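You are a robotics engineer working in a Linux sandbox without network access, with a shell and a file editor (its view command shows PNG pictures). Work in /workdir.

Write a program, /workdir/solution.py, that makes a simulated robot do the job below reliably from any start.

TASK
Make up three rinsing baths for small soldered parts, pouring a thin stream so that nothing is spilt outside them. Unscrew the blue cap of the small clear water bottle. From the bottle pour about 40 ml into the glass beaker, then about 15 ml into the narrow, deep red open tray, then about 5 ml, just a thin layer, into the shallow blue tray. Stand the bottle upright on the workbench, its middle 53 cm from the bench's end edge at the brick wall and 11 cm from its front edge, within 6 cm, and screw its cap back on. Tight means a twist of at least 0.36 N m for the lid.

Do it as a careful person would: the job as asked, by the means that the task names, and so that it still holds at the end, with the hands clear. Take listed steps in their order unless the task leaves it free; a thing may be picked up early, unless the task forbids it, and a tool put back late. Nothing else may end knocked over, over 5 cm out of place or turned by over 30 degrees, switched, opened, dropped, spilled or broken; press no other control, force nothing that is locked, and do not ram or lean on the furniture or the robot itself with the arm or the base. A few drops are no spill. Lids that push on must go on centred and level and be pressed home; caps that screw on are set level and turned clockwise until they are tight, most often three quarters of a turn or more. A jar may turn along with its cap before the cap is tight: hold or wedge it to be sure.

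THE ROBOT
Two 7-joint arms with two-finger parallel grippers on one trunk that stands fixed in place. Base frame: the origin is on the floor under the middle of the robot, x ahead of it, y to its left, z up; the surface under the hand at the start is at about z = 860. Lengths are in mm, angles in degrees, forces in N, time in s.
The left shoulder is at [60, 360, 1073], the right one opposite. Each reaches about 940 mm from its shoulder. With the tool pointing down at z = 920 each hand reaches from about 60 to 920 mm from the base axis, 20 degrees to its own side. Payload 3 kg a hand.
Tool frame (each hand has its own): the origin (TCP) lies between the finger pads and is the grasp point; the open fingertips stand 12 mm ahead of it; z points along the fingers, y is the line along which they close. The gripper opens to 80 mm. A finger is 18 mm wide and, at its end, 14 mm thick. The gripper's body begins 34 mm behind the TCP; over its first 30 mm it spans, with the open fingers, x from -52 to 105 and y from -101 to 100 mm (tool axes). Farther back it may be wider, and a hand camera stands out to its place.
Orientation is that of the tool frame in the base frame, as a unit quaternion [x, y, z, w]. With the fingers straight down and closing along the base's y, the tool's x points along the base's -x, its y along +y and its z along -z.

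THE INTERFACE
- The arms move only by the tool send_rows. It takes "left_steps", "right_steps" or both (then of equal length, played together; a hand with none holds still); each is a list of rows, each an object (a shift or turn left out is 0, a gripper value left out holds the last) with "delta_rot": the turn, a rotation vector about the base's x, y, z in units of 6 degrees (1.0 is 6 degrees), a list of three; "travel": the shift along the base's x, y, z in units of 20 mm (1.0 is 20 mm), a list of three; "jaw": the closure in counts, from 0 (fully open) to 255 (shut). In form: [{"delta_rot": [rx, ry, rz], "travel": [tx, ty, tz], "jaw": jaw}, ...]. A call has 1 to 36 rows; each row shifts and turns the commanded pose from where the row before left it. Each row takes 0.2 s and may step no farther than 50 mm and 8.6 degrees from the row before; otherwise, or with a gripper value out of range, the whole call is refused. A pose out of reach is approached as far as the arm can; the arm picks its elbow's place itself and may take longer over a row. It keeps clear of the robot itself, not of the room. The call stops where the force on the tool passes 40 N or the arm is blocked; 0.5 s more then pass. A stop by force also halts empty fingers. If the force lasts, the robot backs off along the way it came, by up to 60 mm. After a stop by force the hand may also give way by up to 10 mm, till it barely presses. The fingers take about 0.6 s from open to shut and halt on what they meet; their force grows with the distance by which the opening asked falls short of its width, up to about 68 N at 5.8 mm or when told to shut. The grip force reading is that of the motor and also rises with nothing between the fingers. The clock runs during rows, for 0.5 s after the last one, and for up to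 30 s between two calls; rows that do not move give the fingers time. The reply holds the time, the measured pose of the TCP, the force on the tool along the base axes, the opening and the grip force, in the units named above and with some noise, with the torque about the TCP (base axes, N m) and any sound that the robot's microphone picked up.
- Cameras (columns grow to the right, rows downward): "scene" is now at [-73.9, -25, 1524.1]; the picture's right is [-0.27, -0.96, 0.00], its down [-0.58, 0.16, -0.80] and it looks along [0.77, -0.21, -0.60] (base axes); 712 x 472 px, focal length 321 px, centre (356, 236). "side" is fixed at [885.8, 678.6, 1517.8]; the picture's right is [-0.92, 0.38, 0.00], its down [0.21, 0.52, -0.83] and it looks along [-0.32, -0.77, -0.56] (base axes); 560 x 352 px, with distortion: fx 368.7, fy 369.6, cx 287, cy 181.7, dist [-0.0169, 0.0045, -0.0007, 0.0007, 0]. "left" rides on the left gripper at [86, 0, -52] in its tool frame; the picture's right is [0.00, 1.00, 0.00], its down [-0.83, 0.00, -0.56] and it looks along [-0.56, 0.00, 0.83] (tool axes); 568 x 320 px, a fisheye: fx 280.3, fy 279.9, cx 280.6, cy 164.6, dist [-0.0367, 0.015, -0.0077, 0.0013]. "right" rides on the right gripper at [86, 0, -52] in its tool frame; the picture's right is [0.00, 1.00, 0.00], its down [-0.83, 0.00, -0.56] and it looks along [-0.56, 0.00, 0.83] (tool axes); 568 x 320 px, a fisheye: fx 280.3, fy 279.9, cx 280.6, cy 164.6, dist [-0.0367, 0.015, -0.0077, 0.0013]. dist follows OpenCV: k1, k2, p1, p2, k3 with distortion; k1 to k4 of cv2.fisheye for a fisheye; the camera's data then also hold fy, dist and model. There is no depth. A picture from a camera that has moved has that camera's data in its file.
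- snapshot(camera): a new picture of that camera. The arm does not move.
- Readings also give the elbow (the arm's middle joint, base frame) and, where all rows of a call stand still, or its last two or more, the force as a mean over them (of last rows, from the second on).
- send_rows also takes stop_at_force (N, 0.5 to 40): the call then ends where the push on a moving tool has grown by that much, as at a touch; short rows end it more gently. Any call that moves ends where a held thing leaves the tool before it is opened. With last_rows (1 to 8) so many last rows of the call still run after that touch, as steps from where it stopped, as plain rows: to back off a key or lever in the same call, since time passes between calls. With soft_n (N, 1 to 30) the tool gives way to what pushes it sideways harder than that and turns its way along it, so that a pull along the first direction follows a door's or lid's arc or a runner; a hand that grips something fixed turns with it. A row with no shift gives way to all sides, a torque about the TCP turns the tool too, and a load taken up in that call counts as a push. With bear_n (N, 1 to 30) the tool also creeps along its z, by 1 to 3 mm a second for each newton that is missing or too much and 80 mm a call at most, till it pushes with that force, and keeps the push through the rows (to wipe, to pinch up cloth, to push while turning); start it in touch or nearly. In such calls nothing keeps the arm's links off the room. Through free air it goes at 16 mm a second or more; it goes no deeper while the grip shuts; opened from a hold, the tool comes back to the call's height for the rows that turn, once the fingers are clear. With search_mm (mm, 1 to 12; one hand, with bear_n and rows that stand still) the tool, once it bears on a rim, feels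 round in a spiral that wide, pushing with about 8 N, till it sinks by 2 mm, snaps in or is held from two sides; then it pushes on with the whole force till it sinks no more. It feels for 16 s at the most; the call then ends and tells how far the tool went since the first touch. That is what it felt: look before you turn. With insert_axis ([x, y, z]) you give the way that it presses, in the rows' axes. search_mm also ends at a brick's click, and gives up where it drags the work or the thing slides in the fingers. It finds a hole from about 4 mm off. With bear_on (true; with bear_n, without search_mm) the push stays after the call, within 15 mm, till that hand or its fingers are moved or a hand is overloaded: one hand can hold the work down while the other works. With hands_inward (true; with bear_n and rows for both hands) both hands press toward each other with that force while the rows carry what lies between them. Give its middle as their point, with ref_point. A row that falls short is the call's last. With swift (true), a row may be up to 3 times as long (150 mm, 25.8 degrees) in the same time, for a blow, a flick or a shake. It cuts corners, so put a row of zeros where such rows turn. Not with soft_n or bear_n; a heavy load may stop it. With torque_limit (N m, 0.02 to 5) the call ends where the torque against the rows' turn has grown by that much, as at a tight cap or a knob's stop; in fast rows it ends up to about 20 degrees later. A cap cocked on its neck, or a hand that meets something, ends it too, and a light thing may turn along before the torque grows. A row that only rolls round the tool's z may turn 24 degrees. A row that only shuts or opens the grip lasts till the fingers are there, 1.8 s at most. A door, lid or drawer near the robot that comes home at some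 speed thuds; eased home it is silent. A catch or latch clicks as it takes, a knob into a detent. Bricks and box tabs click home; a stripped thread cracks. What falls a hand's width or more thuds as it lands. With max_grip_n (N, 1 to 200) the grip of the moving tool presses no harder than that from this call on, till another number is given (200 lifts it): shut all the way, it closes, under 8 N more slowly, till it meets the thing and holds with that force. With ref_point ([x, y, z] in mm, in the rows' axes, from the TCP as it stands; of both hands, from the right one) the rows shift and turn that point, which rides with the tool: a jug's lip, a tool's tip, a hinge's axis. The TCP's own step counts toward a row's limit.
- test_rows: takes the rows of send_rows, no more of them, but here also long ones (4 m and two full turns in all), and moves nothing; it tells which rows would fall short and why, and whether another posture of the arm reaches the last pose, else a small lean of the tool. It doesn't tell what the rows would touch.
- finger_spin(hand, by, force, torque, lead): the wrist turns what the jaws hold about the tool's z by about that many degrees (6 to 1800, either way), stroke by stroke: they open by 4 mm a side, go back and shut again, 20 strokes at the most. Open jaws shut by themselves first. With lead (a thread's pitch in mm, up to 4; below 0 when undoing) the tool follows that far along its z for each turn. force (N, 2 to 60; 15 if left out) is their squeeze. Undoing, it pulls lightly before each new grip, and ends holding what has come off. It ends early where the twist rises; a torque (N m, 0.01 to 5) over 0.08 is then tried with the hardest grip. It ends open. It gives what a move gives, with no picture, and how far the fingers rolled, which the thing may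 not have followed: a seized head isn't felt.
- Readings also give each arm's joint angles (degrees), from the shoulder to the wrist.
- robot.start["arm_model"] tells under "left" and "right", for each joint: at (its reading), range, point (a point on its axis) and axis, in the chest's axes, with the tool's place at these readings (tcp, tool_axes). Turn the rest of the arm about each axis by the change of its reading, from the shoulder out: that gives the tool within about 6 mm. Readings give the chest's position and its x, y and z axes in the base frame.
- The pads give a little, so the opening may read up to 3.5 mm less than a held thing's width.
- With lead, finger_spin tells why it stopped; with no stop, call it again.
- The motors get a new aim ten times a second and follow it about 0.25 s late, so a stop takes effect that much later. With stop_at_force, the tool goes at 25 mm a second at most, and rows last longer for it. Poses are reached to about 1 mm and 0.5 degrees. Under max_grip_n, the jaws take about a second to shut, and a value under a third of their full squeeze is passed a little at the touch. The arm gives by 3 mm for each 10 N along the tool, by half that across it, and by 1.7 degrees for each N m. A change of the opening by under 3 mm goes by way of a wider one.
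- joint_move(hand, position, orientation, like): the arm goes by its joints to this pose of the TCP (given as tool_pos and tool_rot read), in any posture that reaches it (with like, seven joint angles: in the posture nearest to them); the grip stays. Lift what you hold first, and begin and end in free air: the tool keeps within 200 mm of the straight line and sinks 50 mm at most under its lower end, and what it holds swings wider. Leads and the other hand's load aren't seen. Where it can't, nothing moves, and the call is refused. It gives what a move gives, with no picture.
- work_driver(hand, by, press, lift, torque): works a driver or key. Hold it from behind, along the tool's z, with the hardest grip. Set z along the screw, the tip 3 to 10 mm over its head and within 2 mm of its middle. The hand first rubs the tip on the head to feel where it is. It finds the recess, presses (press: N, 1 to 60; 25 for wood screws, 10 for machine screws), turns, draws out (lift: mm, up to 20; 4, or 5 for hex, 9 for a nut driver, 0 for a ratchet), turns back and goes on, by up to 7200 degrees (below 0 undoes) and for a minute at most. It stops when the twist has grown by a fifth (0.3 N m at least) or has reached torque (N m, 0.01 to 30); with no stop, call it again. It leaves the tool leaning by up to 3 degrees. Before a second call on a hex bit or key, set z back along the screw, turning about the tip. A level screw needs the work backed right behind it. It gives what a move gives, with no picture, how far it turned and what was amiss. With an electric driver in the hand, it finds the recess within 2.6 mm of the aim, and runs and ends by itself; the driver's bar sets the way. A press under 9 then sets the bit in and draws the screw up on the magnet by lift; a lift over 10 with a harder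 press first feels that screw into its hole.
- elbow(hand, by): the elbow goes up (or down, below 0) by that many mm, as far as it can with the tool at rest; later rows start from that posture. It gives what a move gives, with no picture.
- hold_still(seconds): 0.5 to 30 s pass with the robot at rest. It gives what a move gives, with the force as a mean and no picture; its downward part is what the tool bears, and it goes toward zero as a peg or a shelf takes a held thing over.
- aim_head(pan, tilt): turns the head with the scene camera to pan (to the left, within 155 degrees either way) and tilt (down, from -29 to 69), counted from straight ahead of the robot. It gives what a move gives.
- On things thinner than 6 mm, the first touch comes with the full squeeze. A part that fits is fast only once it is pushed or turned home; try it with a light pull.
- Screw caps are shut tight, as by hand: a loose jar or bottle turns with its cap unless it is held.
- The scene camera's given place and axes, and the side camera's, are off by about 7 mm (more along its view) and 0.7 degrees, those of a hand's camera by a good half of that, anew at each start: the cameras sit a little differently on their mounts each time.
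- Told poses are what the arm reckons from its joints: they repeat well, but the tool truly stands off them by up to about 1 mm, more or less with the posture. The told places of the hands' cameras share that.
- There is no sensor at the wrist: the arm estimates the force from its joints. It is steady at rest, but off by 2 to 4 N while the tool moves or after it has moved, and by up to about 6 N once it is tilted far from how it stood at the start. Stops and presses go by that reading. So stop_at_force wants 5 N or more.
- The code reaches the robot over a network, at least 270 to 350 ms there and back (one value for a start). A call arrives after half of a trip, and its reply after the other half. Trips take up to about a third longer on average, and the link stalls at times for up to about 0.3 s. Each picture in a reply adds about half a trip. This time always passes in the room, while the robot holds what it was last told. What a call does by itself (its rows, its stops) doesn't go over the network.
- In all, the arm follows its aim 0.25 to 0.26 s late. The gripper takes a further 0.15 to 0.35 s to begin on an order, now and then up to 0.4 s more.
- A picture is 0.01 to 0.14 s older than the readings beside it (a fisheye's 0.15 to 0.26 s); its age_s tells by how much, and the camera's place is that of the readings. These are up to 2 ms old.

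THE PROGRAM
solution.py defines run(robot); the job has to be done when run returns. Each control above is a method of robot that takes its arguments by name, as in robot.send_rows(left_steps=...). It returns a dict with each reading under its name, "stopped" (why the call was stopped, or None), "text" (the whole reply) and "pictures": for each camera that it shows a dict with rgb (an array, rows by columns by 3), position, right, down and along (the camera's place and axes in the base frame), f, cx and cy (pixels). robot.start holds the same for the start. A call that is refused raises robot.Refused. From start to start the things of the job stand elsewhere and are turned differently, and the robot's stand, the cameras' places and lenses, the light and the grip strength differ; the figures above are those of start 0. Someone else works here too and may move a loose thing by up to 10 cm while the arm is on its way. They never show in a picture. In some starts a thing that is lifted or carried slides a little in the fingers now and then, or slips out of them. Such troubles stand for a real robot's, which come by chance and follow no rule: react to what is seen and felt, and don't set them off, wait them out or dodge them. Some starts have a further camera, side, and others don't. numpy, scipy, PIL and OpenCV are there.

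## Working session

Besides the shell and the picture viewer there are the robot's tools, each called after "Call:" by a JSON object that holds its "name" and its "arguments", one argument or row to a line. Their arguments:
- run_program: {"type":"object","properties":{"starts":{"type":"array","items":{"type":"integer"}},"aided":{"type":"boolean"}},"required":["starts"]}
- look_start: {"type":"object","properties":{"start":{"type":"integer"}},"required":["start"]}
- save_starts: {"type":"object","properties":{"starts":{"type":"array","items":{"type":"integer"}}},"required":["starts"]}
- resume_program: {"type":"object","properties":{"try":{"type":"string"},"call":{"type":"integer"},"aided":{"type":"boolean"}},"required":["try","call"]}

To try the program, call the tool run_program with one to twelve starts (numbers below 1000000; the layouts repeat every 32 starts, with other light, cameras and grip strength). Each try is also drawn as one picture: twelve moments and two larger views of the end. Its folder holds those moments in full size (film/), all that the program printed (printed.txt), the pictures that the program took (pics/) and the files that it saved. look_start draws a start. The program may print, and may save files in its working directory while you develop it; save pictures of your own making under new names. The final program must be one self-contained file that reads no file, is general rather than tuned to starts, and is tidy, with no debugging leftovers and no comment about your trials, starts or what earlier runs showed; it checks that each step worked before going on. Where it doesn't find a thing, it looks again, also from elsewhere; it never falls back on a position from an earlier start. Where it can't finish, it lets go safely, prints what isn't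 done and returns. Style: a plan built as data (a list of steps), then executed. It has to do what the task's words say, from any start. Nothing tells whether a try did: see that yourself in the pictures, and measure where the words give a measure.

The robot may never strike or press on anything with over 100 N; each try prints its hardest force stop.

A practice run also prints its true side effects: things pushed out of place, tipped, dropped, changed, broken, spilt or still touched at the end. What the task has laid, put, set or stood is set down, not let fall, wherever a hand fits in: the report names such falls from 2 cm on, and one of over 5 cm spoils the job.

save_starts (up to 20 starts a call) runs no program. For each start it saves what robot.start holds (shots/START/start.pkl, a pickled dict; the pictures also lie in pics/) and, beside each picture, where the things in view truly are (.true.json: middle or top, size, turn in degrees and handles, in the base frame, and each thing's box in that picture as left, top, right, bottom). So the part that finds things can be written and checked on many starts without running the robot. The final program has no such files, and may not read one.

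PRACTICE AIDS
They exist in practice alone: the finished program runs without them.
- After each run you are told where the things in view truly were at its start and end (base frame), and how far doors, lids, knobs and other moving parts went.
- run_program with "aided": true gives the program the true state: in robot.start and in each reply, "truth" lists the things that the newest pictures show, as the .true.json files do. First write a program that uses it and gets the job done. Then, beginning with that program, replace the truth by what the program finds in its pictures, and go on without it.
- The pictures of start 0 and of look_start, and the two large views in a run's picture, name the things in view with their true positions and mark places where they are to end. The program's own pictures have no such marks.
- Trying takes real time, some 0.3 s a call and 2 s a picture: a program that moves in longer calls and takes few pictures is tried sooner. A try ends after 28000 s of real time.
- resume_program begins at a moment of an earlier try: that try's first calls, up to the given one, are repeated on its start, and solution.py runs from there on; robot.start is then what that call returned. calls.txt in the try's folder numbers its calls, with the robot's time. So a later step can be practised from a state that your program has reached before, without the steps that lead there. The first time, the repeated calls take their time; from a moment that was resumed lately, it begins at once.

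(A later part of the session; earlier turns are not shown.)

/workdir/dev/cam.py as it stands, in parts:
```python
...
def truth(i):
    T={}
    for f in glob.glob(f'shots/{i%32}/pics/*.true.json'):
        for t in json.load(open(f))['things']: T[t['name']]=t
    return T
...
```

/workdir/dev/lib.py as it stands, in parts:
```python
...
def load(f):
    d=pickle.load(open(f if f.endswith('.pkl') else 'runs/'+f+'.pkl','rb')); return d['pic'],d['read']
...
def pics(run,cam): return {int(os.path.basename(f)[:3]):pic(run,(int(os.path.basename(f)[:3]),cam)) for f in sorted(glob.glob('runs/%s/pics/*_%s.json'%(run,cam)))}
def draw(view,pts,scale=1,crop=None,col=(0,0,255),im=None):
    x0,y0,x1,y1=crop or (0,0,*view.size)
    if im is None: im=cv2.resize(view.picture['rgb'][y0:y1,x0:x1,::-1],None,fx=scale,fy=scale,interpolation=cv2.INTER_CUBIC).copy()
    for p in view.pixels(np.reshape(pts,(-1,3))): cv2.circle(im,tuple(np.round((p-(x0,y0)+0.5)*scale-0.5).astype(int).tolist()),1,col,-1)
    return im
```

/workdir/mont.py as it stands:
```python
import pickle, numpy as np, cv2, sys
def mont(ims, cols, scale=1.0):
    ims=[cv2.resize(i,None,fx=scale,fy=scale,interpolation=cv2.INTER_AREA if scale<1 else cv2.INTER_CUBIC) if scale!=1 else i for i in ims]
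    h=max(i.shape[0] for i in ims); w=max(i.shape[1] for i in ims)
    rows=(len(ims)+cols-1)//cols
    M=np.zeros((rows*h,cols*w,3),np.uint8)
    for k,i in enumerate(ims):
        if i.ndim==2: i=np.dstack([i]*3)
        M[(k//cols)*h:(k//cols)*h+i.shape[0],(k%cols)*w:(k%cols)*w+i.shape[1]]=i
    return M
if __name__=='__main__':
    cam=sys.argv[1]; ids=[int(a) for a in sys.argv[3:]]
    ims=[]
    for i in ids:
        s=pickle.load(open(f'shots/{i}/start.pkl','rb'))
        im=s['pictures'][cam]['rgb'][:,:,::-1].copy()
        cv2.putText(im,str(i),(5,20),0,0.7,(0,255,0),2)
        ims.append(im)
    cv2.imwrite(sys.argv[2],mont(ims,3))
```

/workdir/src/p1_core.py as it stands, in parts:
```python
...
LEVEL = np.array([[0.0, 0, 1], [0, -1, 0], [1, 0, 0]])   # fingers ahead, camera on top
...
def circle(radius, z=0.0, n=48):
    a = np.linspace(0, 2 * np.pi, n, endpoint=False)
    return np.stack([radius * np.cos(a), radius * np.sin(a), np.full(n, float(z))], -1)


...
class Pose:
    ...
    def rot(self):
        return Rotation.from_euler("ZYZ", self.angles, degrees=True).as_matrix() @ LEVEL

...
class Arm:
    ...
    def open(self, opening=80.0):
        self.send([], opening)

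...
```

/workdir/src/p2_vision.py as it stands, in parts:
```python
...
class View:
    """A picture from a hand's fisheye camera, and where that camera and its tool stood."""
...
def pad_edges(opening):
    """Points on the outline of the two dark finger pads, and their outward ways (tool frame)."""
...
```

```bash
cd /workdir && sed -n 330,640p src/p4_job.py
```

```text
            self.place.things["cap"] = Sighting(xy, 0.0, 3.0)
            if not arm.lower(22):
                raise Failed("the cap did not meet the bench")
            arm.go(arm.at.shifted(70 * UP), opening=50)
            if not self.note(arm.look(), "cap"):
                self.search("cap")
        self.where("cap")
        self.withdraw(arm)

    def pick_up_cap(self):
        """Returns which pixels of the left hand's picture the cap covers."""
        arm = self.reach_down("cap", CAP_GRIP, [self.left])
        self.grip_cap()
        covered = cap_pixels(arm.look())
        self.cap_held = True
        arm.go(arm.at.raised_to(TRAVEL - 15))
        self.check_cap()
        del self.place.things["cap"]
        return covered

    def set_cap_on(self):
        if self.capped:
            return
        arm = self.left
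        covered = self.pick_up_cap()
        self.come_over_bottle(STROKE / 2)
        view = arm.look()
        self.check_cap()
        if (view.tint("blue")[covered] < 0.06).mean() > 0.03:
            raise Failed("the cap has slid in the fingers")
        pose = self.on_cap(STROKE / 2, 18)
        neck = find_neck(view, pose.place[:2], 4)
        if neck:
            pose = Pose(on_bench(neck.xy, pose.height), *pose.angles)
        arm.go(pose, mm=10)
        arm.settle(pose, mm=0.6)
        if not arm.lower(22):
            raise Failed("the cap did not meet the bottle")
        if arm.height > self.on_cap(0, 7).height:
            arm.send([arm.aim] * 3, bear_n=10, search_mm=5)
            arm.take_stock()
        if arm.height > self.on_cap(0, 7).height:
            raise Failed("the cap does not go over the neck")
        self.capped, self.cap_held = True, False

    def tighten(self):
        arm = self.left
        if not arm.holds(CAP_WIDTH):
            self.come_round_cap(STROKE / 2)
            self.grip_cap()
        for _ in range(10):
            if arm.follow(arm.at.turned(-STROKE), degrees=4, torque_limit=TIGHT, bear_n=5):
                return
            arm.take_stock()
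            self.turn_cap_hand(STROKE, opening=42)
            self.grip_cap()
        raise Failed("the cap does not get tight")

    # ---- the baths

    def gauge(self):
        """Reads the water in the upright bottle, taking the bottle afresh if it has slid.

        Each grip reads a little differently, so one that finds the volume known is set by it."""
        window = (40, 82)
        if self.volume:
            level = self.volume / ML_PER_MM + EMPTY_LEVEL
            window = (max(level - 7, 37.5), level + 7)
        for _ in range(6):
            arm = self.holder
            self.gauge_poses = self.gauge_poses or self.place.gauge_poses(arm)
            self.lift()
            arm.go(self.gauge_poses[0], degrees=6)
            self.link.wait(0.7)
            view = arm.look()
            if self.has_slid(view):
                self.regrip()
                continue
            place, rot = view.tool
            level = find_level(view, place + rot @ self.ring, rot @ pitch(-self.lean)[:, 0], *window)
            if level is not None:
                self.note(view)
                reading = (level - EMPTY_LEVEL) * ML_PER_MM
                if self.gauged:
                    self.gauge_offset[arm] = self.volume - reading
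                self.volume, self.gauged = reading + self.gauge_offset[arm], True
                return
            self.gauge_poses, window = self.gauge_poses[3:], (40, 82)
        raise Failed("the water's level cannot be read")

    def spouts(self, bath, arms):
        """The ways in which these arms can pour into a bath, the best first."""
        target, solids, choices = self.place.things[bath.name], self.place.solids("bottle"), []
        volume = (self.volume or 150) + self.readiness
        for arm in arms:
            for outward, roll in grid(np.arange(-10, 100, 8), (0, -15, 15, -30, 30)).reshape(-1, 2):
                spout = Spout(arm, self.ring, bath, target.xy, volume,
                              arm.bearing(target.xy) + arm.side * outward, roll)
                slack = min(map(arm.slack, spout.way_down()))
                if slack < SCANT:
                    continue
                points = spout.swept()
                gaps = sorted(solid.gap(points) for solid in solids)
                across = abs(math.sin(math.radians(spout.heading - target.angle))) * (bath.name == "red tray")
                if gaps[0] > 5:
                    choices.append(Choice(min(gaps[0], 12) + gaps[1] + min(slack, 60) / 2 - 10 * across
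                                          - 0.5 * abs(roll) - 0.1 * abs(outward - 14)
                                          + 20 * (arm is self.holder), spout))
        return [choice.pose for choice in sorted(choices, key=lambda choice: -choice.merit)]

    def feasible(self, bath):
        """The best way of pouring that the holding arm can follow from where it is."""
        for spout in self.spouts(bath, [self.holder])[:12]:
            if self.holder.can_follow(spout.lookouts()[0], *spout.way_down()):
                return spout
        raise Failed(f"the bottle cannot be brought to the {bath.name}")

    def come_over(self, bath):
        """Brings the bottle's lip over the bath, looking at both. None if either has shifted."""
        arm, spout = self.holder, self.feasible(bath)
        expected = self.where(bath.name)
        for pose in spout.lookouts():
            if arm.slack(pose) > SCANT:
                arm.go(pose, mm=35, degrees=6)
                if self.note(arm.look(), bath.name):
                    break
        else:
            arm.go(self.gauge_poses[0], mm=35, degrees=6)
            self.search(bath.name)
            return None
        target = self.place.things[bath.name]
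        if np.linalg.norm(target.xy - expected) > 15:
            return None
        spout.xy = spout.xy + target.xy - expected
        arm.go(spout.high(), spout.pose(CHECK_TILT), mm=25, degrees=3)
        view = arm.look()
        slid = self.has_slid(view)
        if not slid and shows_bath(view, bath.name, target, self.ring):
            return spout
        arm.go(spout.high(), mm=25, degrees=3)
        if slid:
            arm.go(self.gauge_poses[0], mm=35, degrees=6)
            self.regrip()
        return None

    def stream(self, spout, amount, flow):
        """Tips the bottle till so much has run out, and back. Returns the volume reckoned to be left."""
        arm, volume = self.holder, self.volume + self.readiness

        def frames(tilts):
            return [(pose.place, pose.rot) for pose in (spout.pose(tilt - self.lean) for tilt in tilts)]

        def tip(tilts):
            if arm.send(frames(tilts)):
                arm.take_stock()
                raise Failed("the arm was stopped while pouring")

        tilts = tipping(volume, amount, flow)
        arm.go(*(spout.pose(tilt) for tilt in np.linspace(CHECK_TILT, tilts[0] - self.lean, 8)),
               mm=10, degrees=2)
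        self.gauged = False
        tip(tilts[:36])
        last = tilts[:36][-1]
        error = arm.tilt + self.lean - last
        past = tilts[:36] + [last] * round(CALL_GAP / ROW_TIME)
        ahead = (tilts[36:] + [tilts[-1]] * 28)[:28]
        left = [drained(volume, np.add(past + ahead[:n], error)) for n in range(len(ahead) + 1)]
        count = int(np.argmin(np.abs(np.subtract(left, volume - amount))))
        back = list((past + ahead[:count])[-1] - np.array([1, 2, 3.5, 5, 6.5, 8, 9, 9.5]))
        tip(ahead[:count] + back)
        arm.at = spout.pose(back[-1] - self.lean)
        arm.go(spout.pose(CHECK_TILT), spout.high(), mm=25, degrees=3)
        return left[count] - self.readiness

    def fill(self, bath):
        """Pours, reads how much is gone from the bottle, and pours again while too little is."""
        self.where(bath.name)
        ways = self.spouts(bath, self.arms)
        if not ways:
            raise Failed(f"no arm can pour into the {bath.name}")
        self.hold(ways[0].arm)
        for _ in range(8):
            self.make_way(self.holder)
            if not (self.gauged and self.gauge_poses):
                self.gauge()
            poured = self.volume_before.setdefault(bath.name, self.volume) - self.volume
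            missing = bath.amount - poured
            if missing < 0.6 + 0.06 * bath.amount:
                print(f"{poured:.1f} ml are in the {bath.name}.")
                return
            spout = self.come_over(bath)
            if spout:
                self.volume = reckoned = self.stream(spout, missing - (0.3 if self.proven else 1.0), bath.flow)
                self.proven = True
                self.gauge()
                self.readiness += float(np.clip(reckoned - self.volume, -5, 5))
        raise Failed(f"the {bath.name} did not get its water")

    # ---- the end

    def goal_error(self, xy):
        return np.linalg.norm(self.place.bench.local(xy) - GOAL)

    def stand_at_goal(self):
        """Ends with the bottle standing at its place, held by the right hand."""
        for _ in range(4):
            standing = self.place.things.get("bottle")
            if (self.holder is self.right and standing and self.goal_error(standing.xy) < GOAL_RADIUS - 16
                    and self.left.slack(above_bottle(standing.xy, 0, raised=45)) > 0):
                return
            if self.holder:
                self.stand(self.place.bottle_spot({self.holder, self.right}, self.left, GOAL_RADIUS - 22))
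                self.release()
            self.hold(self.right)
        raise Failed("the bottle does not stand at its place")

    def let_go(self):
        """Frees both hands, and looks whether the bottle has stayed at its place."""
        self.left.open(50)
        self.withdraw(self.left)
        if self.holder:
            self.release()
        if not self.note(self.right.look(), "bottle"):
            self.search("bottle")
        for arm in self.arms:
            self.withdraw(arm)
        if self.goal_error(self.where("bottle")) > GOAL_RADIUS:
            raise Failed("the bottle is not at its place")

    # ---- when a step has gone wrong

    def recover(self):
        """Puts down what the hands still hold, and takes them out of the way."""
        self.link.wait(1.5)
        for arm in self.arms:
            arm.take_stock()
        if self.holder and not self.holder.holds(BOTTLE_WIDTH):
            self.holder = None
        self.cap_held = self.cap_held and self.left.holds(CAP_WIDTH)
        if self.cap_held:
            self.lay_cap_aside()
        for arm in self.arms:
            if arm is not self.holder:
                if arm.opening > 10 and arm.reading("grasp_force") > 10:
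                    arm.lower(arm.height - (58 if arm.at.angles[1] < 45 else 13))
                arm.open()
                self.withdraw(arm)
        arm = self.holder
        if arm:
            if arm.at.angles[1] > 5:
                heading, tilt, roll = arm.at.angles
                tipped_back = Pose(arm.at.place + 40 * UP * (tilt > 50), heading, min(tilt, 50), roll)
                arm.go(tipped_back, tipped_back.raised_to(TRAVEL), self.place.gauge_poses(arm)[0], mm=30)
            if "bottle" not in self.place.things or arm.height > RING_Z - self.ring[0] + 3:
                self.stand(self.place.bottle_spot([arm], self.left, 160))
            self.release()
            self.withdraw(arm)


Step = namedtuple("Step", "words action arguments back", defaults=[(), 0])   # back: steps to repeat after a failure
PLAN = [
    Step("find the bench and the things on it", Job.survey),
    Step("take hold of the bottle", Job.take_bottle),
    Step("unscrew the cap", Job.unscrew, back=1),
    Step("lay the cap aside", Job.lay_cap_aside, back=2),
    Step("pour 40 ml into the beaker", Job.fill, [Bath("beaker", 40, 4.5, 115, 10)]),
    Step("pour 15 ml into the red tray", Job.fill, [Bath("red tray", 15, 3.0, 32, 8)]),
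    Step("pour 5 ml into the blue tray", Job.fill, [Bath("blue tray", 5, 2.0, 26, 8)]),
    Step("stand the bottle at its place", Job.stand_at_goal),
    Step("set the cap on the bottle", Job.set_cap_on, back=1),
    Step("screw the cap tight", Job.tighten, back=2),
    Step("let go and clear the hands", Job.let_go, back=3),
]
ATTEMPTS = 5


def attempt(words, action, *arguments):
    try:
        action(*arguments)
    except Failed as failure:
        print(f"Could not {words}: {failure}.")
        return False
    return True


def run(robot):
    job = Job(robot)
    index, failures = 0, Counter()
    while index < len(PLAN):
        step = PLAN[index]
        if attempt(step.words, step.action, job, *step.arguments):
            index += 1
            continue
        failures[index] += 1
        free = any(attempt("let go", job.recover) for _ in range(3))
        if not free or failures[index] == ATTEMPTS:
            print("Not done: " + "; ".join(rest.words for rest in PLAN[index:]) + ".")
            return
        index -= step.back
    print("Done.")
```

```bash
cd /workdir && cat build.py dev/tail.py dev/ed.py dev/lib.py dev/x2.py; ls runs
```

```text
#!/usr/bin/env python3
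"""build.py final | build.py dev 0-3,7-10 [state.pkl ...] [extra.py] [a=ATTEMPTS]"""
import sys,os,base64,pickle
src=''.join(open('src/'+f).read() for f in sorted(os.listdir('src')) if f.endswith('.py'))
if sys.argv[1]=='dev':
    steps=[i for r in sys.argv[2].split(',') for i in range(int(r.split('-')[0]),int(r.split('-')[-1])+1)]; st=[]; ex='_EXTRA = None\n'; att=3
    for f in sys.argv[3:]:
        if f.endswith('.pkl'): st.append(base64.b64encode(open(f,'rb').read()).decode()); print(f,'resume at call',pickle.load(open(f,'rb'))['n'])
        elif f.startswith('a='): att=int(f[2:])
        else: ex=open(f).read()
    src+=open('dev/tail.py').read()+'_STEPS = %r\n_ATTEMPTS = %d\n_STATE = %r\n'%(steps,att,st)+ex
open('solution.py','w').write(src); compile(src,'solution.py','exec')


# ================================================================ DEV LOGGING (not in the final file)
import pickle, base64, time as _time
_N = [0]; _J = [None]
def _r(a, n=1): return np.round(np.asarray(a, float), n).tolist()
def _log(*a):
    with open('log.txt', 'a') as f: print('%4d %6.1f' % (_N[0], _J[0].link.now['time_s']), *a, file=f)
def _say(*a):
    _log(*a); print('%d|%d' % (_N[0], _J[0].link.now['time_s']), *a)
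_call = Link.call
def _logged_call(self, control, **kw):
    r = _call(self, control, **kw); _N[0] += 1
    h = 'left' if 'left_steps' in kw else 'right' if 'right_steps' in kw else None
    if control == 'send_rows':
        _log(h[0], len(kw[h + '_steps']), {k: v for k, v in kw.items() if 'steps' not in k} or '', _r(r[h + '_tool_pos']), 'F', r[h + '_wrist_force'], 'M', r[h + '_moment'],
             'w', r[h + '_grip_width'], r[h + '_grasp_force'], 'J', _r(r[h + '_joint angles'], 0), r['stopped'] or '', [(k, r[k]) for k in r if 'sound' in k or 'heard' in k or 'search' in k] or '')
    else: _log(control, kw.get('camera', ''), [k for k in r if 'short' in k] or '')
    return r
Link.call = _logged_call
def _wrap(owner, name, show, loud=False):
    f = getattr(owner, name) if owner else globals()[name]
    def g(*a, **k):
        r = f(*a, **k); (_say if loud else _log)('  ' + name, show(r, *a)); return r
    setattr(owner, name, g) if owner else globals().__setitem__(name, g)
_s = lambda s: s and (_r(s.xy), round(s.angle), round(float(s.doubt), 1))
_wrap(None, 'find_mount', lambda r, *a: r if r is None else _r(r))
_wrap(None, 'find_bench', lambda r, *a: r and (_r(r.corner), round(r.angle, 2)))
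_wrap(None, 'find_thing', lambda r, v, n, *a: (n, _s(r)))
_wrap(None, 'find_neck', lambda r, *a: _s(r))
_wrap(None, 'find_ring', lambda r, v, *a: r if r is None else (_r(r), _r((r - v.tool[0]) @ v.tool[1], 2)))
_wrap(None, 'find_level', lambda r, *a: r and (round(r, 2), round((r - EMPTY_LEVEL) * ML_PER_MM, 1)))
_wrap(None, 'shows_bath', lambda r, *a: r); _wrap(None, 'wears_cap', lambda r, *a: r)
_wrap(Job, 'feasible', lambda r, *a: (r.arm.name, round(r.heading), r.roll, round(r.height)))
_wrap(None, 'drained', lambda r, *a: '') if False else None
_stream = Job.stream
def _logged_stream(self, spout, amount, flow):
    v = self.volume; tips = []; send = self.holder.send
    def spy(frames, *a, **k):
        r = send(frames, *a, **k)
        tips.append((self.link.now['time_s'], self.holder.tilt, [math.degrees(math.acos(f[1][2, 0])) for f in frames])); return r
    self.holder.send = spy
    try: r = _stream(self, spout, amount, flow)
    finally: del self.holder.send
    pickle.dump(dict(v=v, amount=amount, lean=self.lean, ready=self.readiness, tips=tips, reck=r, ring=self.ring), open('pour%d.pkl' % _N[0], 'wb'))
    _say('  stream from %.1f want %.1f reck %.1f lean %.2f ready %.1f err %.2f' % (v, amount, v - r, self.lean, self.readiness, tips[1][1] - tips[1][2][-1]), [len(t[2]) for t in tips[1:3]])
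    return r
Job.stream = _logged_stream
_wrap(Job, 'gauge', lambda r, j: '%.1f ring %s' % (j.volume, _r(j.ring, 2)), True)
for _n in ('search', 'fetch', 'regrip'): _wrap(Job, _n, lambda r, j, *a: a, True)
def _state(job):
    P = lambda p: (p.place, p.angles)
    return dict(n=_N[0], arms=[(a.aim, P(a.at), a.at is a.rest, a.mount) for a in job.arms], holder=job.holder and job.holder.name,
                bench=job.place and (job.place.bench.corner, job.place.bench.angle), things=job.place and {k: tuple(v) for k, v in job.place.things.items()},
                gauge_poses=[P(p) for p in job.gauge_poses], model=job.link.robot.start.get('arm_model'),
                plain={k: v for k, v in vars(job).items() if k not in ('link', 'left', 'right', 'arms', 'place', 'holder', 'gauge_poses', 'gauge_offset')}, offs=[job.gauge_offset[a] for a in job.arms])
def _restore(robot, st):
    robot.start.setdefault('arm_model', st['model']); robot.start.setdefault('chest position', [0, 0, 1072.8])
    job = Job(robot); _N[0] = st['n']
    for a, (aim, at, rest, mount) in zip(job.arms, st['arms']): a.aim, a.at, a.mount = aim, a.rest if rest else Pose(at[0], *at[1]), mount
    job.holder = st['holder'] and getattr(job, st['holder'])
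    job.place = Workplace(Bench(*st['bench'])); job.place.things = {k: Sighting(*v) for k, v in st['things'].items()}
    job.gauge_poses = [Pose(p, *a) for p, a in st['gauge_poses']]; vars(job).update(st['plain']); job.gauge_offset = dict(zip(job.arms, st.get('offs', (0, 0))))
    if 'offs' not in st: job.lean = 0.0; job.readiness = 0.0 if job.readiness > -5 else -3.5
    return job
_run = run; _Job = Job
def run(robot):
    global ATTEMPTS, PLAN, Job
    ATTEMPTS = _ATTEMPTS
    sts = [pickle.loads(base64.b64decode(s)) for s in _STATE]
    off = lambda st: sum(np.linalg.norm(np.array(robot.start[h + '_tool_pos']) - a[0][0]) for h, a in zip(('left', 'right'), st['arms']))
    st0 = min(sts, key=off) if sts else None
    job = _restore(robot, st0) if st0 else Job(robot)
    _J[0] = job; t0 = _time.time(); marks = []
    if _EXTRA: return _EXTRA(job)
    def logged(index, step):
        def action(job, *a):
            st = _state(job); st['model'] = st['model'] or st0['model']
            pickle.dump(st, open('state%d.pkl' % index, 'wb'))
            _log('STEP', index, step.words); marks.append('%d:%d/%ds' % (index, _N[0], job.link.now['time_s']))
            step.action(job, *a)
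            if index == 0: _log('bench', _r(job.place.bench.corner), round(job.place.bench.angle, 1), {k: _s(v) for k, v in job.place.things.items()})
        return step._replace(action=action)
    PLAN = [logged(i, PLAN[i]) for i in _STEPS]; Job = lambda robot: job
    try: _run(robot)
    finally: print(' '.join(marks), 'end %d/%ds real %ds' % (_N[0], job.link.now['time_s'], _time.time() - t0))
c,v,p,j=['/workdir/src/'+f for f in ('p1_core.py','p2_vision.py','p3_plan.py','p4_job.py')]
t='/workdir/dev/tail.py'
def sub(f,a,b):
    s=open(f).read(); assert s.count(a)==1,(f,a,s.count(a)); open(f,'w').write(s.replace(a,b))
def between(f,a,b,new):
    s=open(f).read(); assert s.count(a)==1,(f,a,s.count(a)); i=s.index(a); k=s.index(b,i+1); open(f,'w').write(s[:i]+new+s[k:])
import sys,os,pickle,glob,json
sys.path.insert(0,'/workdir/dev'); sys.path.insert(0,'/workdir')
exec(''.join(open('/workdir/src/'+f).read() for f in sorted(os.listdir('/workdir/src')) if f.endswith('.py')))
from cam import start,truth
from mont import mont
def load(f):
    d=pickle.load(open(f if f.endswith('.pkl') else 'runs/'+f+'.pkl','rb')); return d['pic'],d['read']
def pose_of(rd,h): return np.array(rd[h+'_tool_pos']),Rotation.from_quat(rd[h+'_tool_rot']).as_matrix()
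def pic(run,n):
    f=glob.glob('runs/%s/pics/%03d_*.json'%(run,n[0] if isinstance(n,tuple) else n)); f=[g for g in f if not isinstance(n,tuple) or n[1] in g]; f=[g for g in f if 'true' not in g][0]
    d=json.load(open(f)); d['rgb']=cv2.imread(f[:-5]+'.png')[:,:,::-1].copy(); return d
def pics(run,cam): return {int(os.path.basename(f)[:3]):pic(run,(int(os.path.basename(f)[:3]),cam)) for f in sorted(glob.glob('runs/%s/pics/*_%s.json'%(run,cam)))}
def draw(view,pts,scale=1,crop=None,col=(0,0,255),im=None):
    x0,y0,x1,y1=crop or (0,0,*view.size)
    if im is None: im=cv2.resize(view.picture['rgb'][y0:y1,x0:x1,::-1],None,fx=scale,fy=scale,interpolation=cv2.INTER_CUBIC).copy()
    for p in view.pixels(np.reshape(pts,(-1,3))): cv2.circle(im,tuple(np.round((p-(x0,y0)+0.5)*scale-0.5).astype(int).tolist()),1,col,-1)
    return im
def _EXTRA(job):
    L, R = job.left, job.right
    job.come_round_cap(-10); job.grip_cap()
    def rd():
        r = job.link.call('hold_still', seconds=0.5)
        return r['left_moment'][2], r['right_moment'][2]
    h0 = heading(L.frame[1][:, 0]); b = rd()
    def step(d, **o):
        st = L.follow(L.at.turned(d), **({'degrees': 4} | o)); m = rd()
        return '%.0f:%.2f/%.2f%s' % (wrap(heading(L.frame[1][:, 0]) - h0), m[0] - b[0], m[1] - b[1], '*' if st else '')
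    print('undo', [step(d) for d in (1, 1, 1, 1, 2, 2, 3, 3, 4, 6, 8, 8)])
    print('back', [step(-d) for d in (8, 8, 6, 4, 3, 3, 2, 2, 2, 2, 2, 2, 2, 2)])
    print('undo', [step(d) for d in (1, 1, 1, 2, 3, 10, 20)])
    print('limit .48', step(-70, torque_limit=0.48), step(-20, torque_limit=0.48, degrees=1), step(-20, torque_limit=0.48, degrees=1), job.link.now.get('heard'))
    print('undo', [step(d) for d in (1, 1, 1, 2, 3)])
    print('limit .6', step(-40, torque_limit=0.6, degrees=2), job.link.now.get('heard'), L.opening, L.reading('grasp_force'))
    L.open(42); job.withdraw(L)
    print('ring', R.frame[0]); job.find_held(R.look()); print(job.ring)
    R.open(62); job.find_held(R.look()); print(job.ring)
    R.open(); job.find_held(R.look()); print(job.ring)
    R.go(before(R.at), mm=30); print(find_thing(R.look(), 'bottle', job.place.bench, WORK_ZONE))
003_start0
004_start0
005_start0
006_start0
007_start0
008_start0
009_start30
010_start30
011_start30
012_start20
013_start20
014_start0
014_start16
014_start29
014_start5
015_start20
015_start7
016_start20
017_start7
018_start12
018_start23
019_start12
019_start23
020_start12
021_start12
021_start23
022_start23
```

```bash
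cd /workdir && cat runs/022_start23/printed.txt; ls runs/022_start23 runs/022_start23/pics; tail -40 runs/022_start23/log.txt | cut -c1-220
```

```text
undo ['0:-0.18/0.18', '1:-0.44/0.46', '2:-0.62/0.68', '3:-0.67/0.65', '5:-0.63/0.67', '7:-0.57/0.54', '10:-0.50/0.47', '13:-0.55/0.49', '17:-0.61/0.46', '23:-0.54/0.50', '31:-0.45/0.10', '40:-0.12/-0.19']
back ['32:0.31/-0.45', '25:0.42/-0.62', '19:0.60/-0.86', '15:0.58/-0.94', '12:0.62/-1.02', '9:0.70/-0.82', '7:0.81/-0.87', '5:0.85/-0.93', '3:0.83/-0.91', '1:0.85/-0.86', '-1:0.80/-0.82', '-3:0.80/-0.89', '-5:0.74/-0.79', '-7:0.58/-0.76']
undo ['-7:0.36/-0.47', '-6:0.15/-0.22', '-6:-0.08/0.15', '-4:-0.47/0.51', '-1:-0.58/0.49', '9:-0.28/0.33', '30:0.04/-0.11']
limit .48 4:-0.07/0.15* 2:0.22/-0.16* -9:0.15/-0.19* None
undo ['-9:-0.15/0.07', '-8:-0.28/0.22', '-7:-0.51/0.41', '-5:-0.64/0.42', '-3:-0.48/0.39']
limit .6 -6:0.00/-0.12* None 28.6 35.6
ring [750.   80.1 922.8]
[71.10575675  1.87378866 -1.60131626]
[71.03097149 -0.73042384 -0.58944502]
[70.97811814 -0.6908578  -0.42055898]
None
runs/022_start23:
calls.txt
film
film.png
log.txt
pics
printed.txt
solution.py

runs/022_start23/pics:
141_right.json
141_right.png
143_right.json
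143_right.png
145_right.json
145_right.png
148_right.json
148_right.png
  85  135.4 hold_still  
  86  136.5 l 1  [746.7, 81.7, 1010.6] F [-0.7, 0.7, 0.0] M [0.29, 0.01, -0.48] w 28.8 36.7 J [17.0, 39.0, 7.0, 70.0, -5.0, 71.0, 12.0]  
  87  138.1 hold_still  
  88  139.2 l 1  [746.7, 81.7, 1010.6] F [-0.4, 0.9, -0.3] M [0.24, 0.05, -0.58] w 28.8 37.0 J [17.0, 39.0, 7.0, 70.0, -5.0, 71.0, 15.0]  
  89  140.5 hold_still  
  90  142.5 l 5  [746.4, 81.5, 1010.7] F [-0.6, 0.2, -0.5] M [0.16, -0.01, -0.28] w 28.8 37.2 J [18.0, 39.0, 5.0, 71.0, -4.0, 70.0, 25.0]  
  91  143.9 hold_still  
  92  146.4 l 8  [746.3, 80.9, 1010.9] F [0.8, -4.9, -2.3] M [0.19, 0.17, 0.05] w 28.8 37.0 J [21.0, 39.0, 2.0, 71.0, -2.0, 70.0, 44.0]  
  93  147.8 hold_still  
  94  150.9 l 20 {'torque_limit': 0.48} [746.9, 81.9, 1010.6] F [0.9, -2.6, -0.7] M [0.15, -0.05, -0.04] w 28.8 37.1 J [18.0, 39.0, 6.0, 71.0, -4.0, 70.0, 20.0] stopped in row 9 (left hand): the torque grew by the amount
  95  152.4 hold_still  
  96  154.3 l 23 {'torque_limit': 0.48} [747.1, 81.9, 1010.7] F [0.9, -2.4, 0.4] M [0.13, 0.0, 0.25] w 28.8 36.6 J [18.0, 39.0, 6.0, 70.0, -4.0, 71.0, 18.0] stopped in row 5 (left hand): the torque grew by the amount ask
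  97  155.7 hold_still  
  98  161.7 l 23 {'torque_limit': 0.48} [747.2, 82.2, 1010.6] F [-0.2, -1.7, -0.5] M [0.07, -0.21, 0.18] w 28.6 35.3 J [16.0, 40.0, 8.0, 70.0, -5.0, 71.0, 7.0] stopped in row 16 (left hand): the torque grew by the amount
  99  163.2 hold_still  
 100  164.2 l 1  [747.2, 82.2, 1010.6] F [0.9, -1.5, 0.2] M [0.05, -0.06, -0.12] w 28.6 35.8 J [16.0, 40.0, 8.0, 70.0, -5.0, 71.0, 8.0]  
 101  165.6 hold_still  
 102  166.7 l 1  [747.2, 82.2, 1010.6] F [0.8, -1.3, -0.4] M [0.05, -0.06, -0.29] w 28.6 35.9 J [17.0, 39.0, 8.0, 70.0, -5.0, 71.0, 8.0]  
 103  168.1 hold_still  
 104  169.2 l 1  [747.1, 82.2, 1010.6] F [0.8, -0.3, -0.8] M [-0.06, -0.05, -0.51] w 28.6 36.1 J [17.0, 39.0, 8.0, 70.0, -5.0, 71.0, 9.0]  
 105  170.5 hold_still  
 106  171.6 l 1  [747.1, 82.1, 1010.6] F [0.7, 0.1, -1.4] M [-0.05, -0.05, -0.62] w 28.6 35.7 J [17.0, 39.0, 8.0, 70.0, -5.0, 71.0, 11.0]  
 107  173.1 hold_still  
 108  174.1 l 1  [747.0, 82.0, 1010.6] F [1.2, -1.1, -0.2] M [0.04, 0.04, -0.48] w 28.6 35.6 J [17.0, 39.0, 7.0, 70.0, -5.0, 71.0, 14.0]  
 109  175.5 hold_still  
 110  177.4 l 23 {'torque_limit': 0.6} [747.0, 81.8, 1010.6] F [-0.1, -1.9, 0.2] M [0.12, 0.01, 0.02] w 28.6 35.7 J [17.0, 39.0, 8.0, 70.0, -5.0, 71.0, 10.0] stopped in row 6 (left hand): the torque grew by the amount as
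 111  178.7 hold_still  
 112  180.2 l 1  [747.0, 81.9, 1010.6] F [0.0, -1.4, 0.0] M [0.1, 0.02, 0.03] w 42.6 0.0 J [17.0, 39.0, 8.0, 70.0, -5.0, 71.0, 10.0]  
 113  184.1 l 15  [429.4, 459.5, 1230.0] F [1.3, -1.2, -1.4] M [0.1, 0.1, 0.08] w 42.6 0.0 J [-1.0, -32.0, -10.0, 126.0, -6.0, 86.0, -99.0]  
 114  184.1 snapshot right 
 114  184.1   find_ring ([748.4, 77.7, 994.5], [71.11, 1.87, -1.6])
 115  186.5 r 1  [750.0, 80.2, 922.8] F [-1.0, 2.0, -1.0] M [0.0, 0.19, -0.36] w 62.2 0.1 J [38.0, 50.0, 2.0, 86.0, -132.0, 58.0, -33.0]  
 116  186.5 snapshot right 
 116  186.5   find_ring ([749.5, 80.4, 994.4], [71.03, -0.73, -0.59])
 117  188.6 r 1  [750.0, 80.2, 922.8] F [-0.7, 2.0, -1.0] M [0.0, 0.22, -0.37] w 80.0 0.0 J [38.0, 50.0, 2.0, 86.0, -132.0, 58.0, -33.0]  
 118  188.6 snapshot right 
 118  188.6   find_ring ([749.7, 80.4, 994.3], [70.98, -0.69, -0.42])
 119  191.4 r 6  [655.1, 77.1, 964.9] F [1.2, 3.4, -0.9] M [-0.06, 0.19, -0.64] w 80.0 0.0 J [43.0, 34.0, 3.0, 107.0, -128.0, 65.0, -31.0]  
 120  191.4 snapshot right 
 120  191.4   find_thing ('bottle', None)
```

```bash
cd /workdir && cat runs/021_start23/printed.txt; awk '/STEP 8/{f=1} f' runs/021_start23/log.txt | cut -c1-230 | tail -60
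```

```text
Could not set the cap on the bottle: the cap is not between the fingers.
Done.
0:0/0s 1:9/16s 2:23/46s 3:38/84s 7:43/98s 8:43/98s 7:55/130s 8:64/147s 9:79/181s 10:86/210s end 92/226s real 694s
  57  135.9   find_thing ('red tray', ([914.9, 410.5], 22, 4.8))
  57  135.9   find_thing ('blue tray', ([856.0, 163.8], -61, 3.0))
  57  135.9   find_thing ('bottle', ([755.7, 80.3], 0, 1.2))
  57  135.9   find_thing ('cap', ([715.8, 404.4], -3, 3.0))
  58  139.9 r 5  [659.9, 78.8, 965.9] F [2.1, 2.4, 0.0] M [-0.01, 0.15, -0.43] w 80.0 0.1 J [41.0, 35.0, 4.0, 106.0, -130.0, 64.0, -30.0]  
  59  139.9 snapshot right 
  59  139.9   find_thing ('beaker', None)
  59  139.9   find_thing ('red tray', ([918.0, 414.5], 24, 6.2))
  59  139.9   find_thing ('blue tray', None)
  59  139.9   find_thing ('bottle', ([761.3, 79.9], -6, 1.7))
  59  139.9   find_thing ('cap', None)
  60  143.2 r 7  [744.0, 79.7, 922.5] F [-0.1, -0.4, -1.3] M [-0.02, 0.17, -0.17] w 80.0 0.0 J [37.0, 49.0, 2.0, 88.0, -134.0, 58.0, -31.0]  
  61  143.2 snapshot right 
  61  143.2   find_ring ([749.2, 79.0, 994.4], [71.53, -0.12, 4.99])
  62  144.9 r 1  [748.8, 78.9, 923.1] F [-0.2, 1.3, -2.4] M [0.01, -0.02, -0.33] w 80.0 0.1 J [37.0, 49.0, 2.0, 87.0, -134.0, 57.0, -31.0]  
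  63  147.0 r 1 {'max_grip_n': 50.0} [749.0, 79.0, 923.3] F [1.2, 1.9, -1.0] M [-0.01, 0.16, -0.45] w 54.4 43.5 J [37.0, 49.0, 2.0, 87.0, -134.0, 57.0, -32.0]  
  64  147.0 snapshot right 
  64  147.0   find_ring ([748.8, 76.2, 994.5], [70.63, 2.57, -0.49])
  64  147.0   wears_cap False
  64  147.0 STEP 8 set the cap on the bottle
  65  153.5 l 18  [714.7, 401.1, 926.4] F [1.9, -1.4, 0.2] M [0.17, 0.15, 0.15] w 59.8 0.1 J [4.0, 28.0, -9.0, 102.0, 5.0, 50.0, -6.0]  
  66  153.5 snapshot left 
  66  153.5   find_thing ('beaker', None)
  66  153.5   find_thing ('red tray', None)
  66  153.5   find_thing ('blue tray', ([853.3, 156.9], -62, 6.5))
  66  153.5   find_thing ('cap', ([713.9, 399.8], -1, 0.9))
  67  156.6 l 6  [713.0, 400.6, 875.8] F [1.4, -1.1, -1.0] M [-0.11, 0.03, 0.05] w 59.8 0.0 J [4.0, 32.0, -8.0, 103.0, 6.0, 45.0, -7.0]  
  68  157.7 l 1  [714.1, 399.5, 875.0] F [1.3, -1.2, -1.3] M [-0.04, 0.1, 0.04] w 59.8 0.0 J [4.0, 32.0, -8.0, 103.0, 6.0, 45.0, -7.0]  
  69  160.8 l 1 {'max_grip_n': 45.0} [714.0, 399.6, 875.5] F [0.5, -1.0, -0.5] M [0.08, -0.03, 0.02] w 28.6 39.0 J [4.0, 32.0, -8.0, 103.0, 6.0, 45.0, -7.0]  
  70  160.8 snapshot left 
  71  163.7 l 7  [713.8, 399.3, 1060.5] F [1.6, -0.8, -0.4] M [-0.06, 0.23, 0.09] w 28.6 38.9 J [4.0, 20.0, -9.0, 94.0, 3.0, 67.0, -6.0]  
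  72  166.8 l 11  [748.5, 78.2, 1056.1] F [0.7, -1.2, -1.8] M [0.0, 0.12, 0.03] w 28.6 38.6 J [25.0, 39.0, -4.0, 64.0, 3.0, 77.0, 66.0]  
  73  166.8 snapshot left 
  73  166.8   find_ring ([751.7, 78.7, 991.3], [-1.25, -1.37, 63.54])
  73  166.8   find_neck ([751.7, 78.7], 0, 0.6)
  74  169.4 l 5  [752.0, 79.2, 1028.3] F [0.8, -0.6, -0.8] M [0.01, 0.07, 0.13] w 28.6 38.9 J [25.0, 40.0, -5.0, 66.0, 3.0, 74.0, 67.0]  
  75  170.5 l 1  [752.1, 79.4, 1028.3] F [0.5, -0.8, -0.5] M [0.01, 0.03, 0.15] w 28.6 39.2 J [25.0, 40.0, -4.0, 66.0, 3.0, 74.0, 66.0]  
  76  171.7 l 1  [751.2, 78.5, 1028.1] F [0.5, -0.2, -1.0] M [0.04, 0.05, 0.09] w 28.6 39.3 J [25.0, 40.0, -5.0, 66.0, 3.0, 74.0, 66.0]  
  77  172.9 l 1  [752.0, 78.3, 1029.1] F [0.0, -0.6, -1.2] M [0.02, -0.04, -0.02] w 28.6 39.0 J [25.0, 40.0, -5.0, 66.0, 3.0, 74.0, 67.0]  
  78  175.0 l 10 {'stop_at_force': 6.0} [752.0, 78.5, 1023.2] F [1.5, -1.7, -0.1] M [0.13, 0.12, 0.13] w 28.6 39.0 J [25.0, 40.0, -5.0, 66.0, 3.0, 74.0, 66.0] stopped in row 6 (left hand): the force on the tool changed by as much 
  79  181.5 l 3 {'bear_n': 10, 'search_mm': 5} [752.0, 80.9, 1013.7] F [-0.5, -2.0, 0.3] M [0.07, -0.02, 0.13] w 28.6 38.7 J [25.0, 40.0, -4.0, 68.0, 3.0, 72.0, 66.0] stopped in row 3 (left hand): it sank and bears again, or is he
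  79  181.5 STEP 9 screw the cap tight
  80  187.3 l 25 {'torque_limit': 0.48, 'bear_n': 5} [751.7, 79.7, 1012.7] F [1.8, -4.1, 4.4] M [0.09, 0.23, 0.11] w 28.6 38.5 J [16.0, 41.0, 10.0, 68.0, -6.0, 72.0, -18.0]  
  81  190.9 l 9 {'swift': True} [752.4, 80.9, 1009.3] F [0.4, -2.7, -0.5] M [0.19, -0.04, 0.11] w 42.5 0.1 J [25.0, 41.0, -4.0, 68.0, 3.0, 72.0, 66.0]  
  82  192.5 l 1 {'max_grip_n': 45.0} [752.4, 81.0, 1009.4] F [0.1, -3.1, -0.6] M [0.24, -0.03, 0.08] w 28.8 42.3 J [25.0, 41.0, -4.0, 68.0, 3.0, 72.0, 66.0]  
  83  198.5 l 25 {'torque_limit': 0.48, 'bear_n': 5} [751.8, 79.0, 1008.5] F [0.9, -3.5, 4.8] M [0.17, 0.13, 0.02] w 28.8 41.9 J [16.0, 41.0, 10.0, 68.0, -7.0, 72.0, -18.0]  
  84  201.8 l 9 {'swift': True} [751.4, 79.1, 1005.1] F [1.7, -1.0, -0.2] M [0.01, 0.13, 0.02] w 41.8 0.1 J [25.0, 41.0, -4.0, 68.0, 3.0, 71.0, 66.0]  
  85  204.6 l 1 {'max_grip_n': 45.0} [751.5, 79.5, 1004.9] F [1.6, -1.4, -0.6] M [0.05, 0.09, 0.03] w 28.8 36.9 J [25.0, 41.0, -4.0, 68.0, 3.0, 71.0, 66.0]  
  86  210.8 l 25 {'torque_limit': 0.48, 'bear_n': 5} [751.3, 79.4, 1004.0] F [2.7, -0.8, 0.4] M [0.18, 0.35, 0.04] w 28.8 36.5 J [16.0, 41.0, 9.0, 68.0, -6.0, 71.0, -11.0] stopped in row 23 (left hand): the torque grew by the amou
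  86  210.8 STEP 10 let go and clear the hands
  87  212.2 l 1  [751.3, 79.4, 1003.9] F [2.5, -1.4, 0.1] M [0.15, 0.32, 0.06] w 49.8 0.1 J [16.0, 41.0, 9.0, 68.0, -6.0, 71.0, -11.0]  
  88  216.1 l 15  [430.2, 459.7, 1230.3] F [2.1, -0.8, -0.7] M [0.15, 0.18, 0.03] w 49.8 0.0 J [-3.0, -32.0, -9.0, 126.0, -5.0, 86.0, -100.0]  
  89  217.6 r 1  [749.6, 78.9, 923.0] F [-1.3, 2.1, -1.6] M [0.03, 0.14, -0.53] w 80.0 0.0 J [37.0, 50.0, 2.0, 86.0, -133.0, 58.0, -32.0]  
  90  220.4 r 10  [654.6, 76.4, 1074.8] F [2.2, 0.8, -2.1] M [-0.17, -0.06, -0.39] w 80.0 0.1 J [41.0, 23.0, 4.0, 108.0, -125.0, 58.0, -39.0]  
  91  220.4 snapshot right 
  91  220.4   find_thing ('beaker', None)
  91  220.4   find_thing ('red tray', ([915.4, 411.2], 22, 4.7))
  91  220.4   find_thing ('blue tray', ([857.0, 164.5], -60, 3.2))
  91  220.4   find_thing ('bottle', ([757.9, 82.8], 3, 1.4))
  92  226.1 r 19  [430.1, -460.8, 1230.4] F [1.4, 2.4, -1.7] M [-0.35, 0.19, -0.04] w 80.0 0.1 J [21.0, -36.0, -26.0, 126.0, -16.0, 88.0, -90.0]  
```

```bash
cd /workdir && grep -n "find_ring\|find_mount\|STEP\|find_bench" runs/021_start23/log.txt | cut -c1-200; grep -n "find_ring\|find_mount" runs/021_start12/log.txt runs/017_start7/log.txt| cut -c1-200; python3 - <<'E'
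exec(open('dev/lib.py').read())
for i in (0,7,12,23):
    t=truth(i)
    print(i, {k:(v.get('middle') or v.get('top')) for k,v in t.items() if any(w in k for w in ('bottle','lid','cap','workbench'))} if isinstance(t,dict) else t[:2])
E
```

```text
1:   0    0.0 STEP 0 find the bench and the things on it
2:   0    0.0   find_bench ([638.1, -458.0], -0.17)
7:   4    6.0   find_mount [-0.0, -4.6, 4.4, -0.1]
13:   9   16.0   find_mount [-0.6, 0.4, 8.7, 0.2]
14:   9   16.0   find_bench ([637.7, -448.5], -0.15)
40:   9   16.0 STEP 1 take hold of the bottle
47:  11   26.0   find_ring ([872.7, 4.7, 991.3], [-84.14, -3.44, 93.37])
55:  13   28.9   find_ring ([876.9, 4.4, 991.3], [25.56, -0.22, 98.49])
59:  15   32.3   find_ring ([867.2, 4.0, 994.6], [70.62, -0.23, 5.78])
63:  18   36.1   find_ring ([867.3, 0.6, 994.5], [70.6, 2.98, -0.81])
68:  21   41.2   find_ring ([747.7, 77.8, 1147.2], [71.09, 3.12, -2.11])
71:  23   46.4 STEP 2 unscrew the cap
87:  38   84.5 STEP 3 lay the cap aside
97:  43   98.6 STEP 7 stand the bottle at its place
98:  43   98.6 STEP 8 set the cap on the bottle
115:  55  130.4 STEP 7 stand the bottle at its place
132:  61  143.2   find_ring ([749.2, 79.0, 994.4], [71.53, -0.12, 4.99])
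136:  64  147.0   find_ring ([748.8, 76.2, 994.5], [70.63, 2.57, -0.49])
138:  64  147.0 STEP 8 set the cap on the bottle
152:  73  166.8   find_ring ([751.7, 78.7, 991.3], [-1.25, -1.37, 63.54])
160:  79  181.5 STEP 9 screw the cap tight
168:  86  210.8 STEP 10 let go and clear the hands
runs/021_start12/log.txt:7:   4    5.8   find_mount [-1.4, 1.1, -5.5, 0.1]
runs/021_start12/log.txt:13:   9   15.7   find_mount [-0.0, 0.1, -1.0, -0.1]
runs/021_start12/log.txt:55:  15   31.3   find_ring ([819.6, 68.0, 991.9], [69.08, 0.2, 9.95])
runs/021_start12/log.txt:59:  18   36.0   find_ring ([819.8, 68.1, 991.7], [67.63, 0.26, -1.57])
runs/021_start12/log.txt:64:  21   40.5   find_ring ([709.8, 29.7, 1143.9], [67.59, 0.3, -1.53])
runs/021_start12/log.txt:140:  69  158.3   find_ring ([708.7, 29.9, 991.6], [68.67, 0.15, 9.11])
runs/021_start12/log.txt:144:  72  162.7   find_ring ([709.6, 29.5, 991.8], [68.21, 0.46, -0.31])
runs/021_start12/log.txt:162:  83  185.0   find_ring ([708.0, 29.4, 991.3], [1.22, -0.67, 63.24])
runs/017_start7/log.txt:18:  56  133.9   find_ring ([719.8, 149.4, 971.8], [68.49, 0.68, -1.32])
runs/017_start7/log.txt:28:  63  157.6   find_ring ([556.8, -163.5, 1144.8], [68.48, 0.67, -1.4])
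runs/017_start7/log.txt:52:  70  170.4   find_ring ([711.6, 52.0, 972.4], [68.23, 0.66, -1.05])
runs/017_start7/log.txt:62:  77  189.1   find_ring ([556.5, -164.1, 1144.3], [68.42, 0.79, -1.63])
runs/017_start7/log.txt:72:  79  192.1   find_ring ([697.7, -25.0, 1143.7], [68.33, 0.76, -1.43])
runs/017_start7/log.txt:93:  89  208.2   find_ring ([697.6, -24.6, 992.3], [68.51, 1.99, 8.44])
runs/017_start7/log.txt:97:  92  212.2   find_ring ([697.8, -24.9, 991.8], [68.59, 0.67, -0.14])
0 {'water bottle': None, 'workbench right end': [780.0, -120.0, 860.0], 'lid': None}
7 {'water bottle': None, 'workbench right end': [780.0, -220.0, 860.0], 'lid': None}
12 {'water bottle': None, 'workbench right end': [830.0, -170.0, 860.0], 'lid': None}
23 {'water bottle': None, 'workbench right end': [830.0, -120.0, 860.0], 'lid': None}
```

```bash
cd /workdir && ls runs/021_start23/pics | grep png | tr '\n' ' '; python3 - <<'E'
exec(open('dev/lib.py').read())
P=pics('021_start23','right')
st=pickle.load(open('runs/021_start23/state2.pkl','rb'))
m=st['arms'][1][3]; print(m)
ims=[]
for k,p in P.items():
    v=View(p,m); print(k,np.round(v.tool[0],1), p['f'],p['fy'],p['cx'],p['cy'])
E
```

```text
000_left.png 000_right.png 000_scene.png 000_side.png 002_left.png 005_left.png 009_right.png 011_right.png 014_right.png 016_right.png 019_right.png 022_right.png 026_right.png 056_left.png 060_left.png 065_left.png 077_right.png 079_right.png 082_right.png 085_right.png 088_left.png 092_left.png 096_left.png 118_right.png [-0.58310083  0.40048803  8.6873645   0.23421386]
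0 [ 571.  -193.5 1234.2] 280.3 279.9 280.6 164.6
9 [ 495.3  -27.9 1050.5] 280.3 279.9 280.6 164.6
11 [ 689.4 -159.1 1130. ] 280.3 279.9 280.6 164.6
14 [ 779.4    2.8 1075.5] 280.3 279.9 280.6 164.6
16 [778.4   5.9 965.8] 280.3 279.9 280.6 164.6
19 [861.3   3.9 924. ] 280.3 279.9 280.6 164.6
22 [868.1   3.5 923.9] 280.3 279.9 280.6 164.6
26 [ 749.9   80.8 1076.1] 280.3 279.9 280.6 164.6
77 [ 654.1   74.4 1075.4] 280.3 279.9 280.6 164.6
79 [660.6  78.  966.3] 280.3 279.9 280.6 164.6
82 [744.3  78.9 922.9] 280.3 279.9 280.6 164.6
85 [749.4  78.5 923.8] 280.3 279.9 280.6 164.6
118 [ 655.    75.8 1075.7] 280.3 279.9 280.6 164.6
```

```bash
cd /workdir && python3 - <<'E'
exec(open('dev/lib.py').read())
P=pics('021_start23','right')
st=pickle.load(open('runs/021_start23/state2.pkl','rb'))
m=st['arms'][1][3]
ims=[]
for k,op in ((19,80),(22,54.4),(26,54.4),(11,80)):
    v=View(P[k],m); place,rot=v.tool
    pts,_=pad_edges(op)
    im=draw(v,place+pts@rot.T,2)
    if k in(22,26): im=draw(v,place+(np.array([68.3,0,0])+circle(14.65)@LEVEL)@rot.T,2,col=(0,255,0),im=im)
    ims.append(im)
cv2.imwrite('v/a.png',np.vstack([np.hstack(ims[:2]),np.hstack(ims[2:])]))
E
```

```text
(no output)
```

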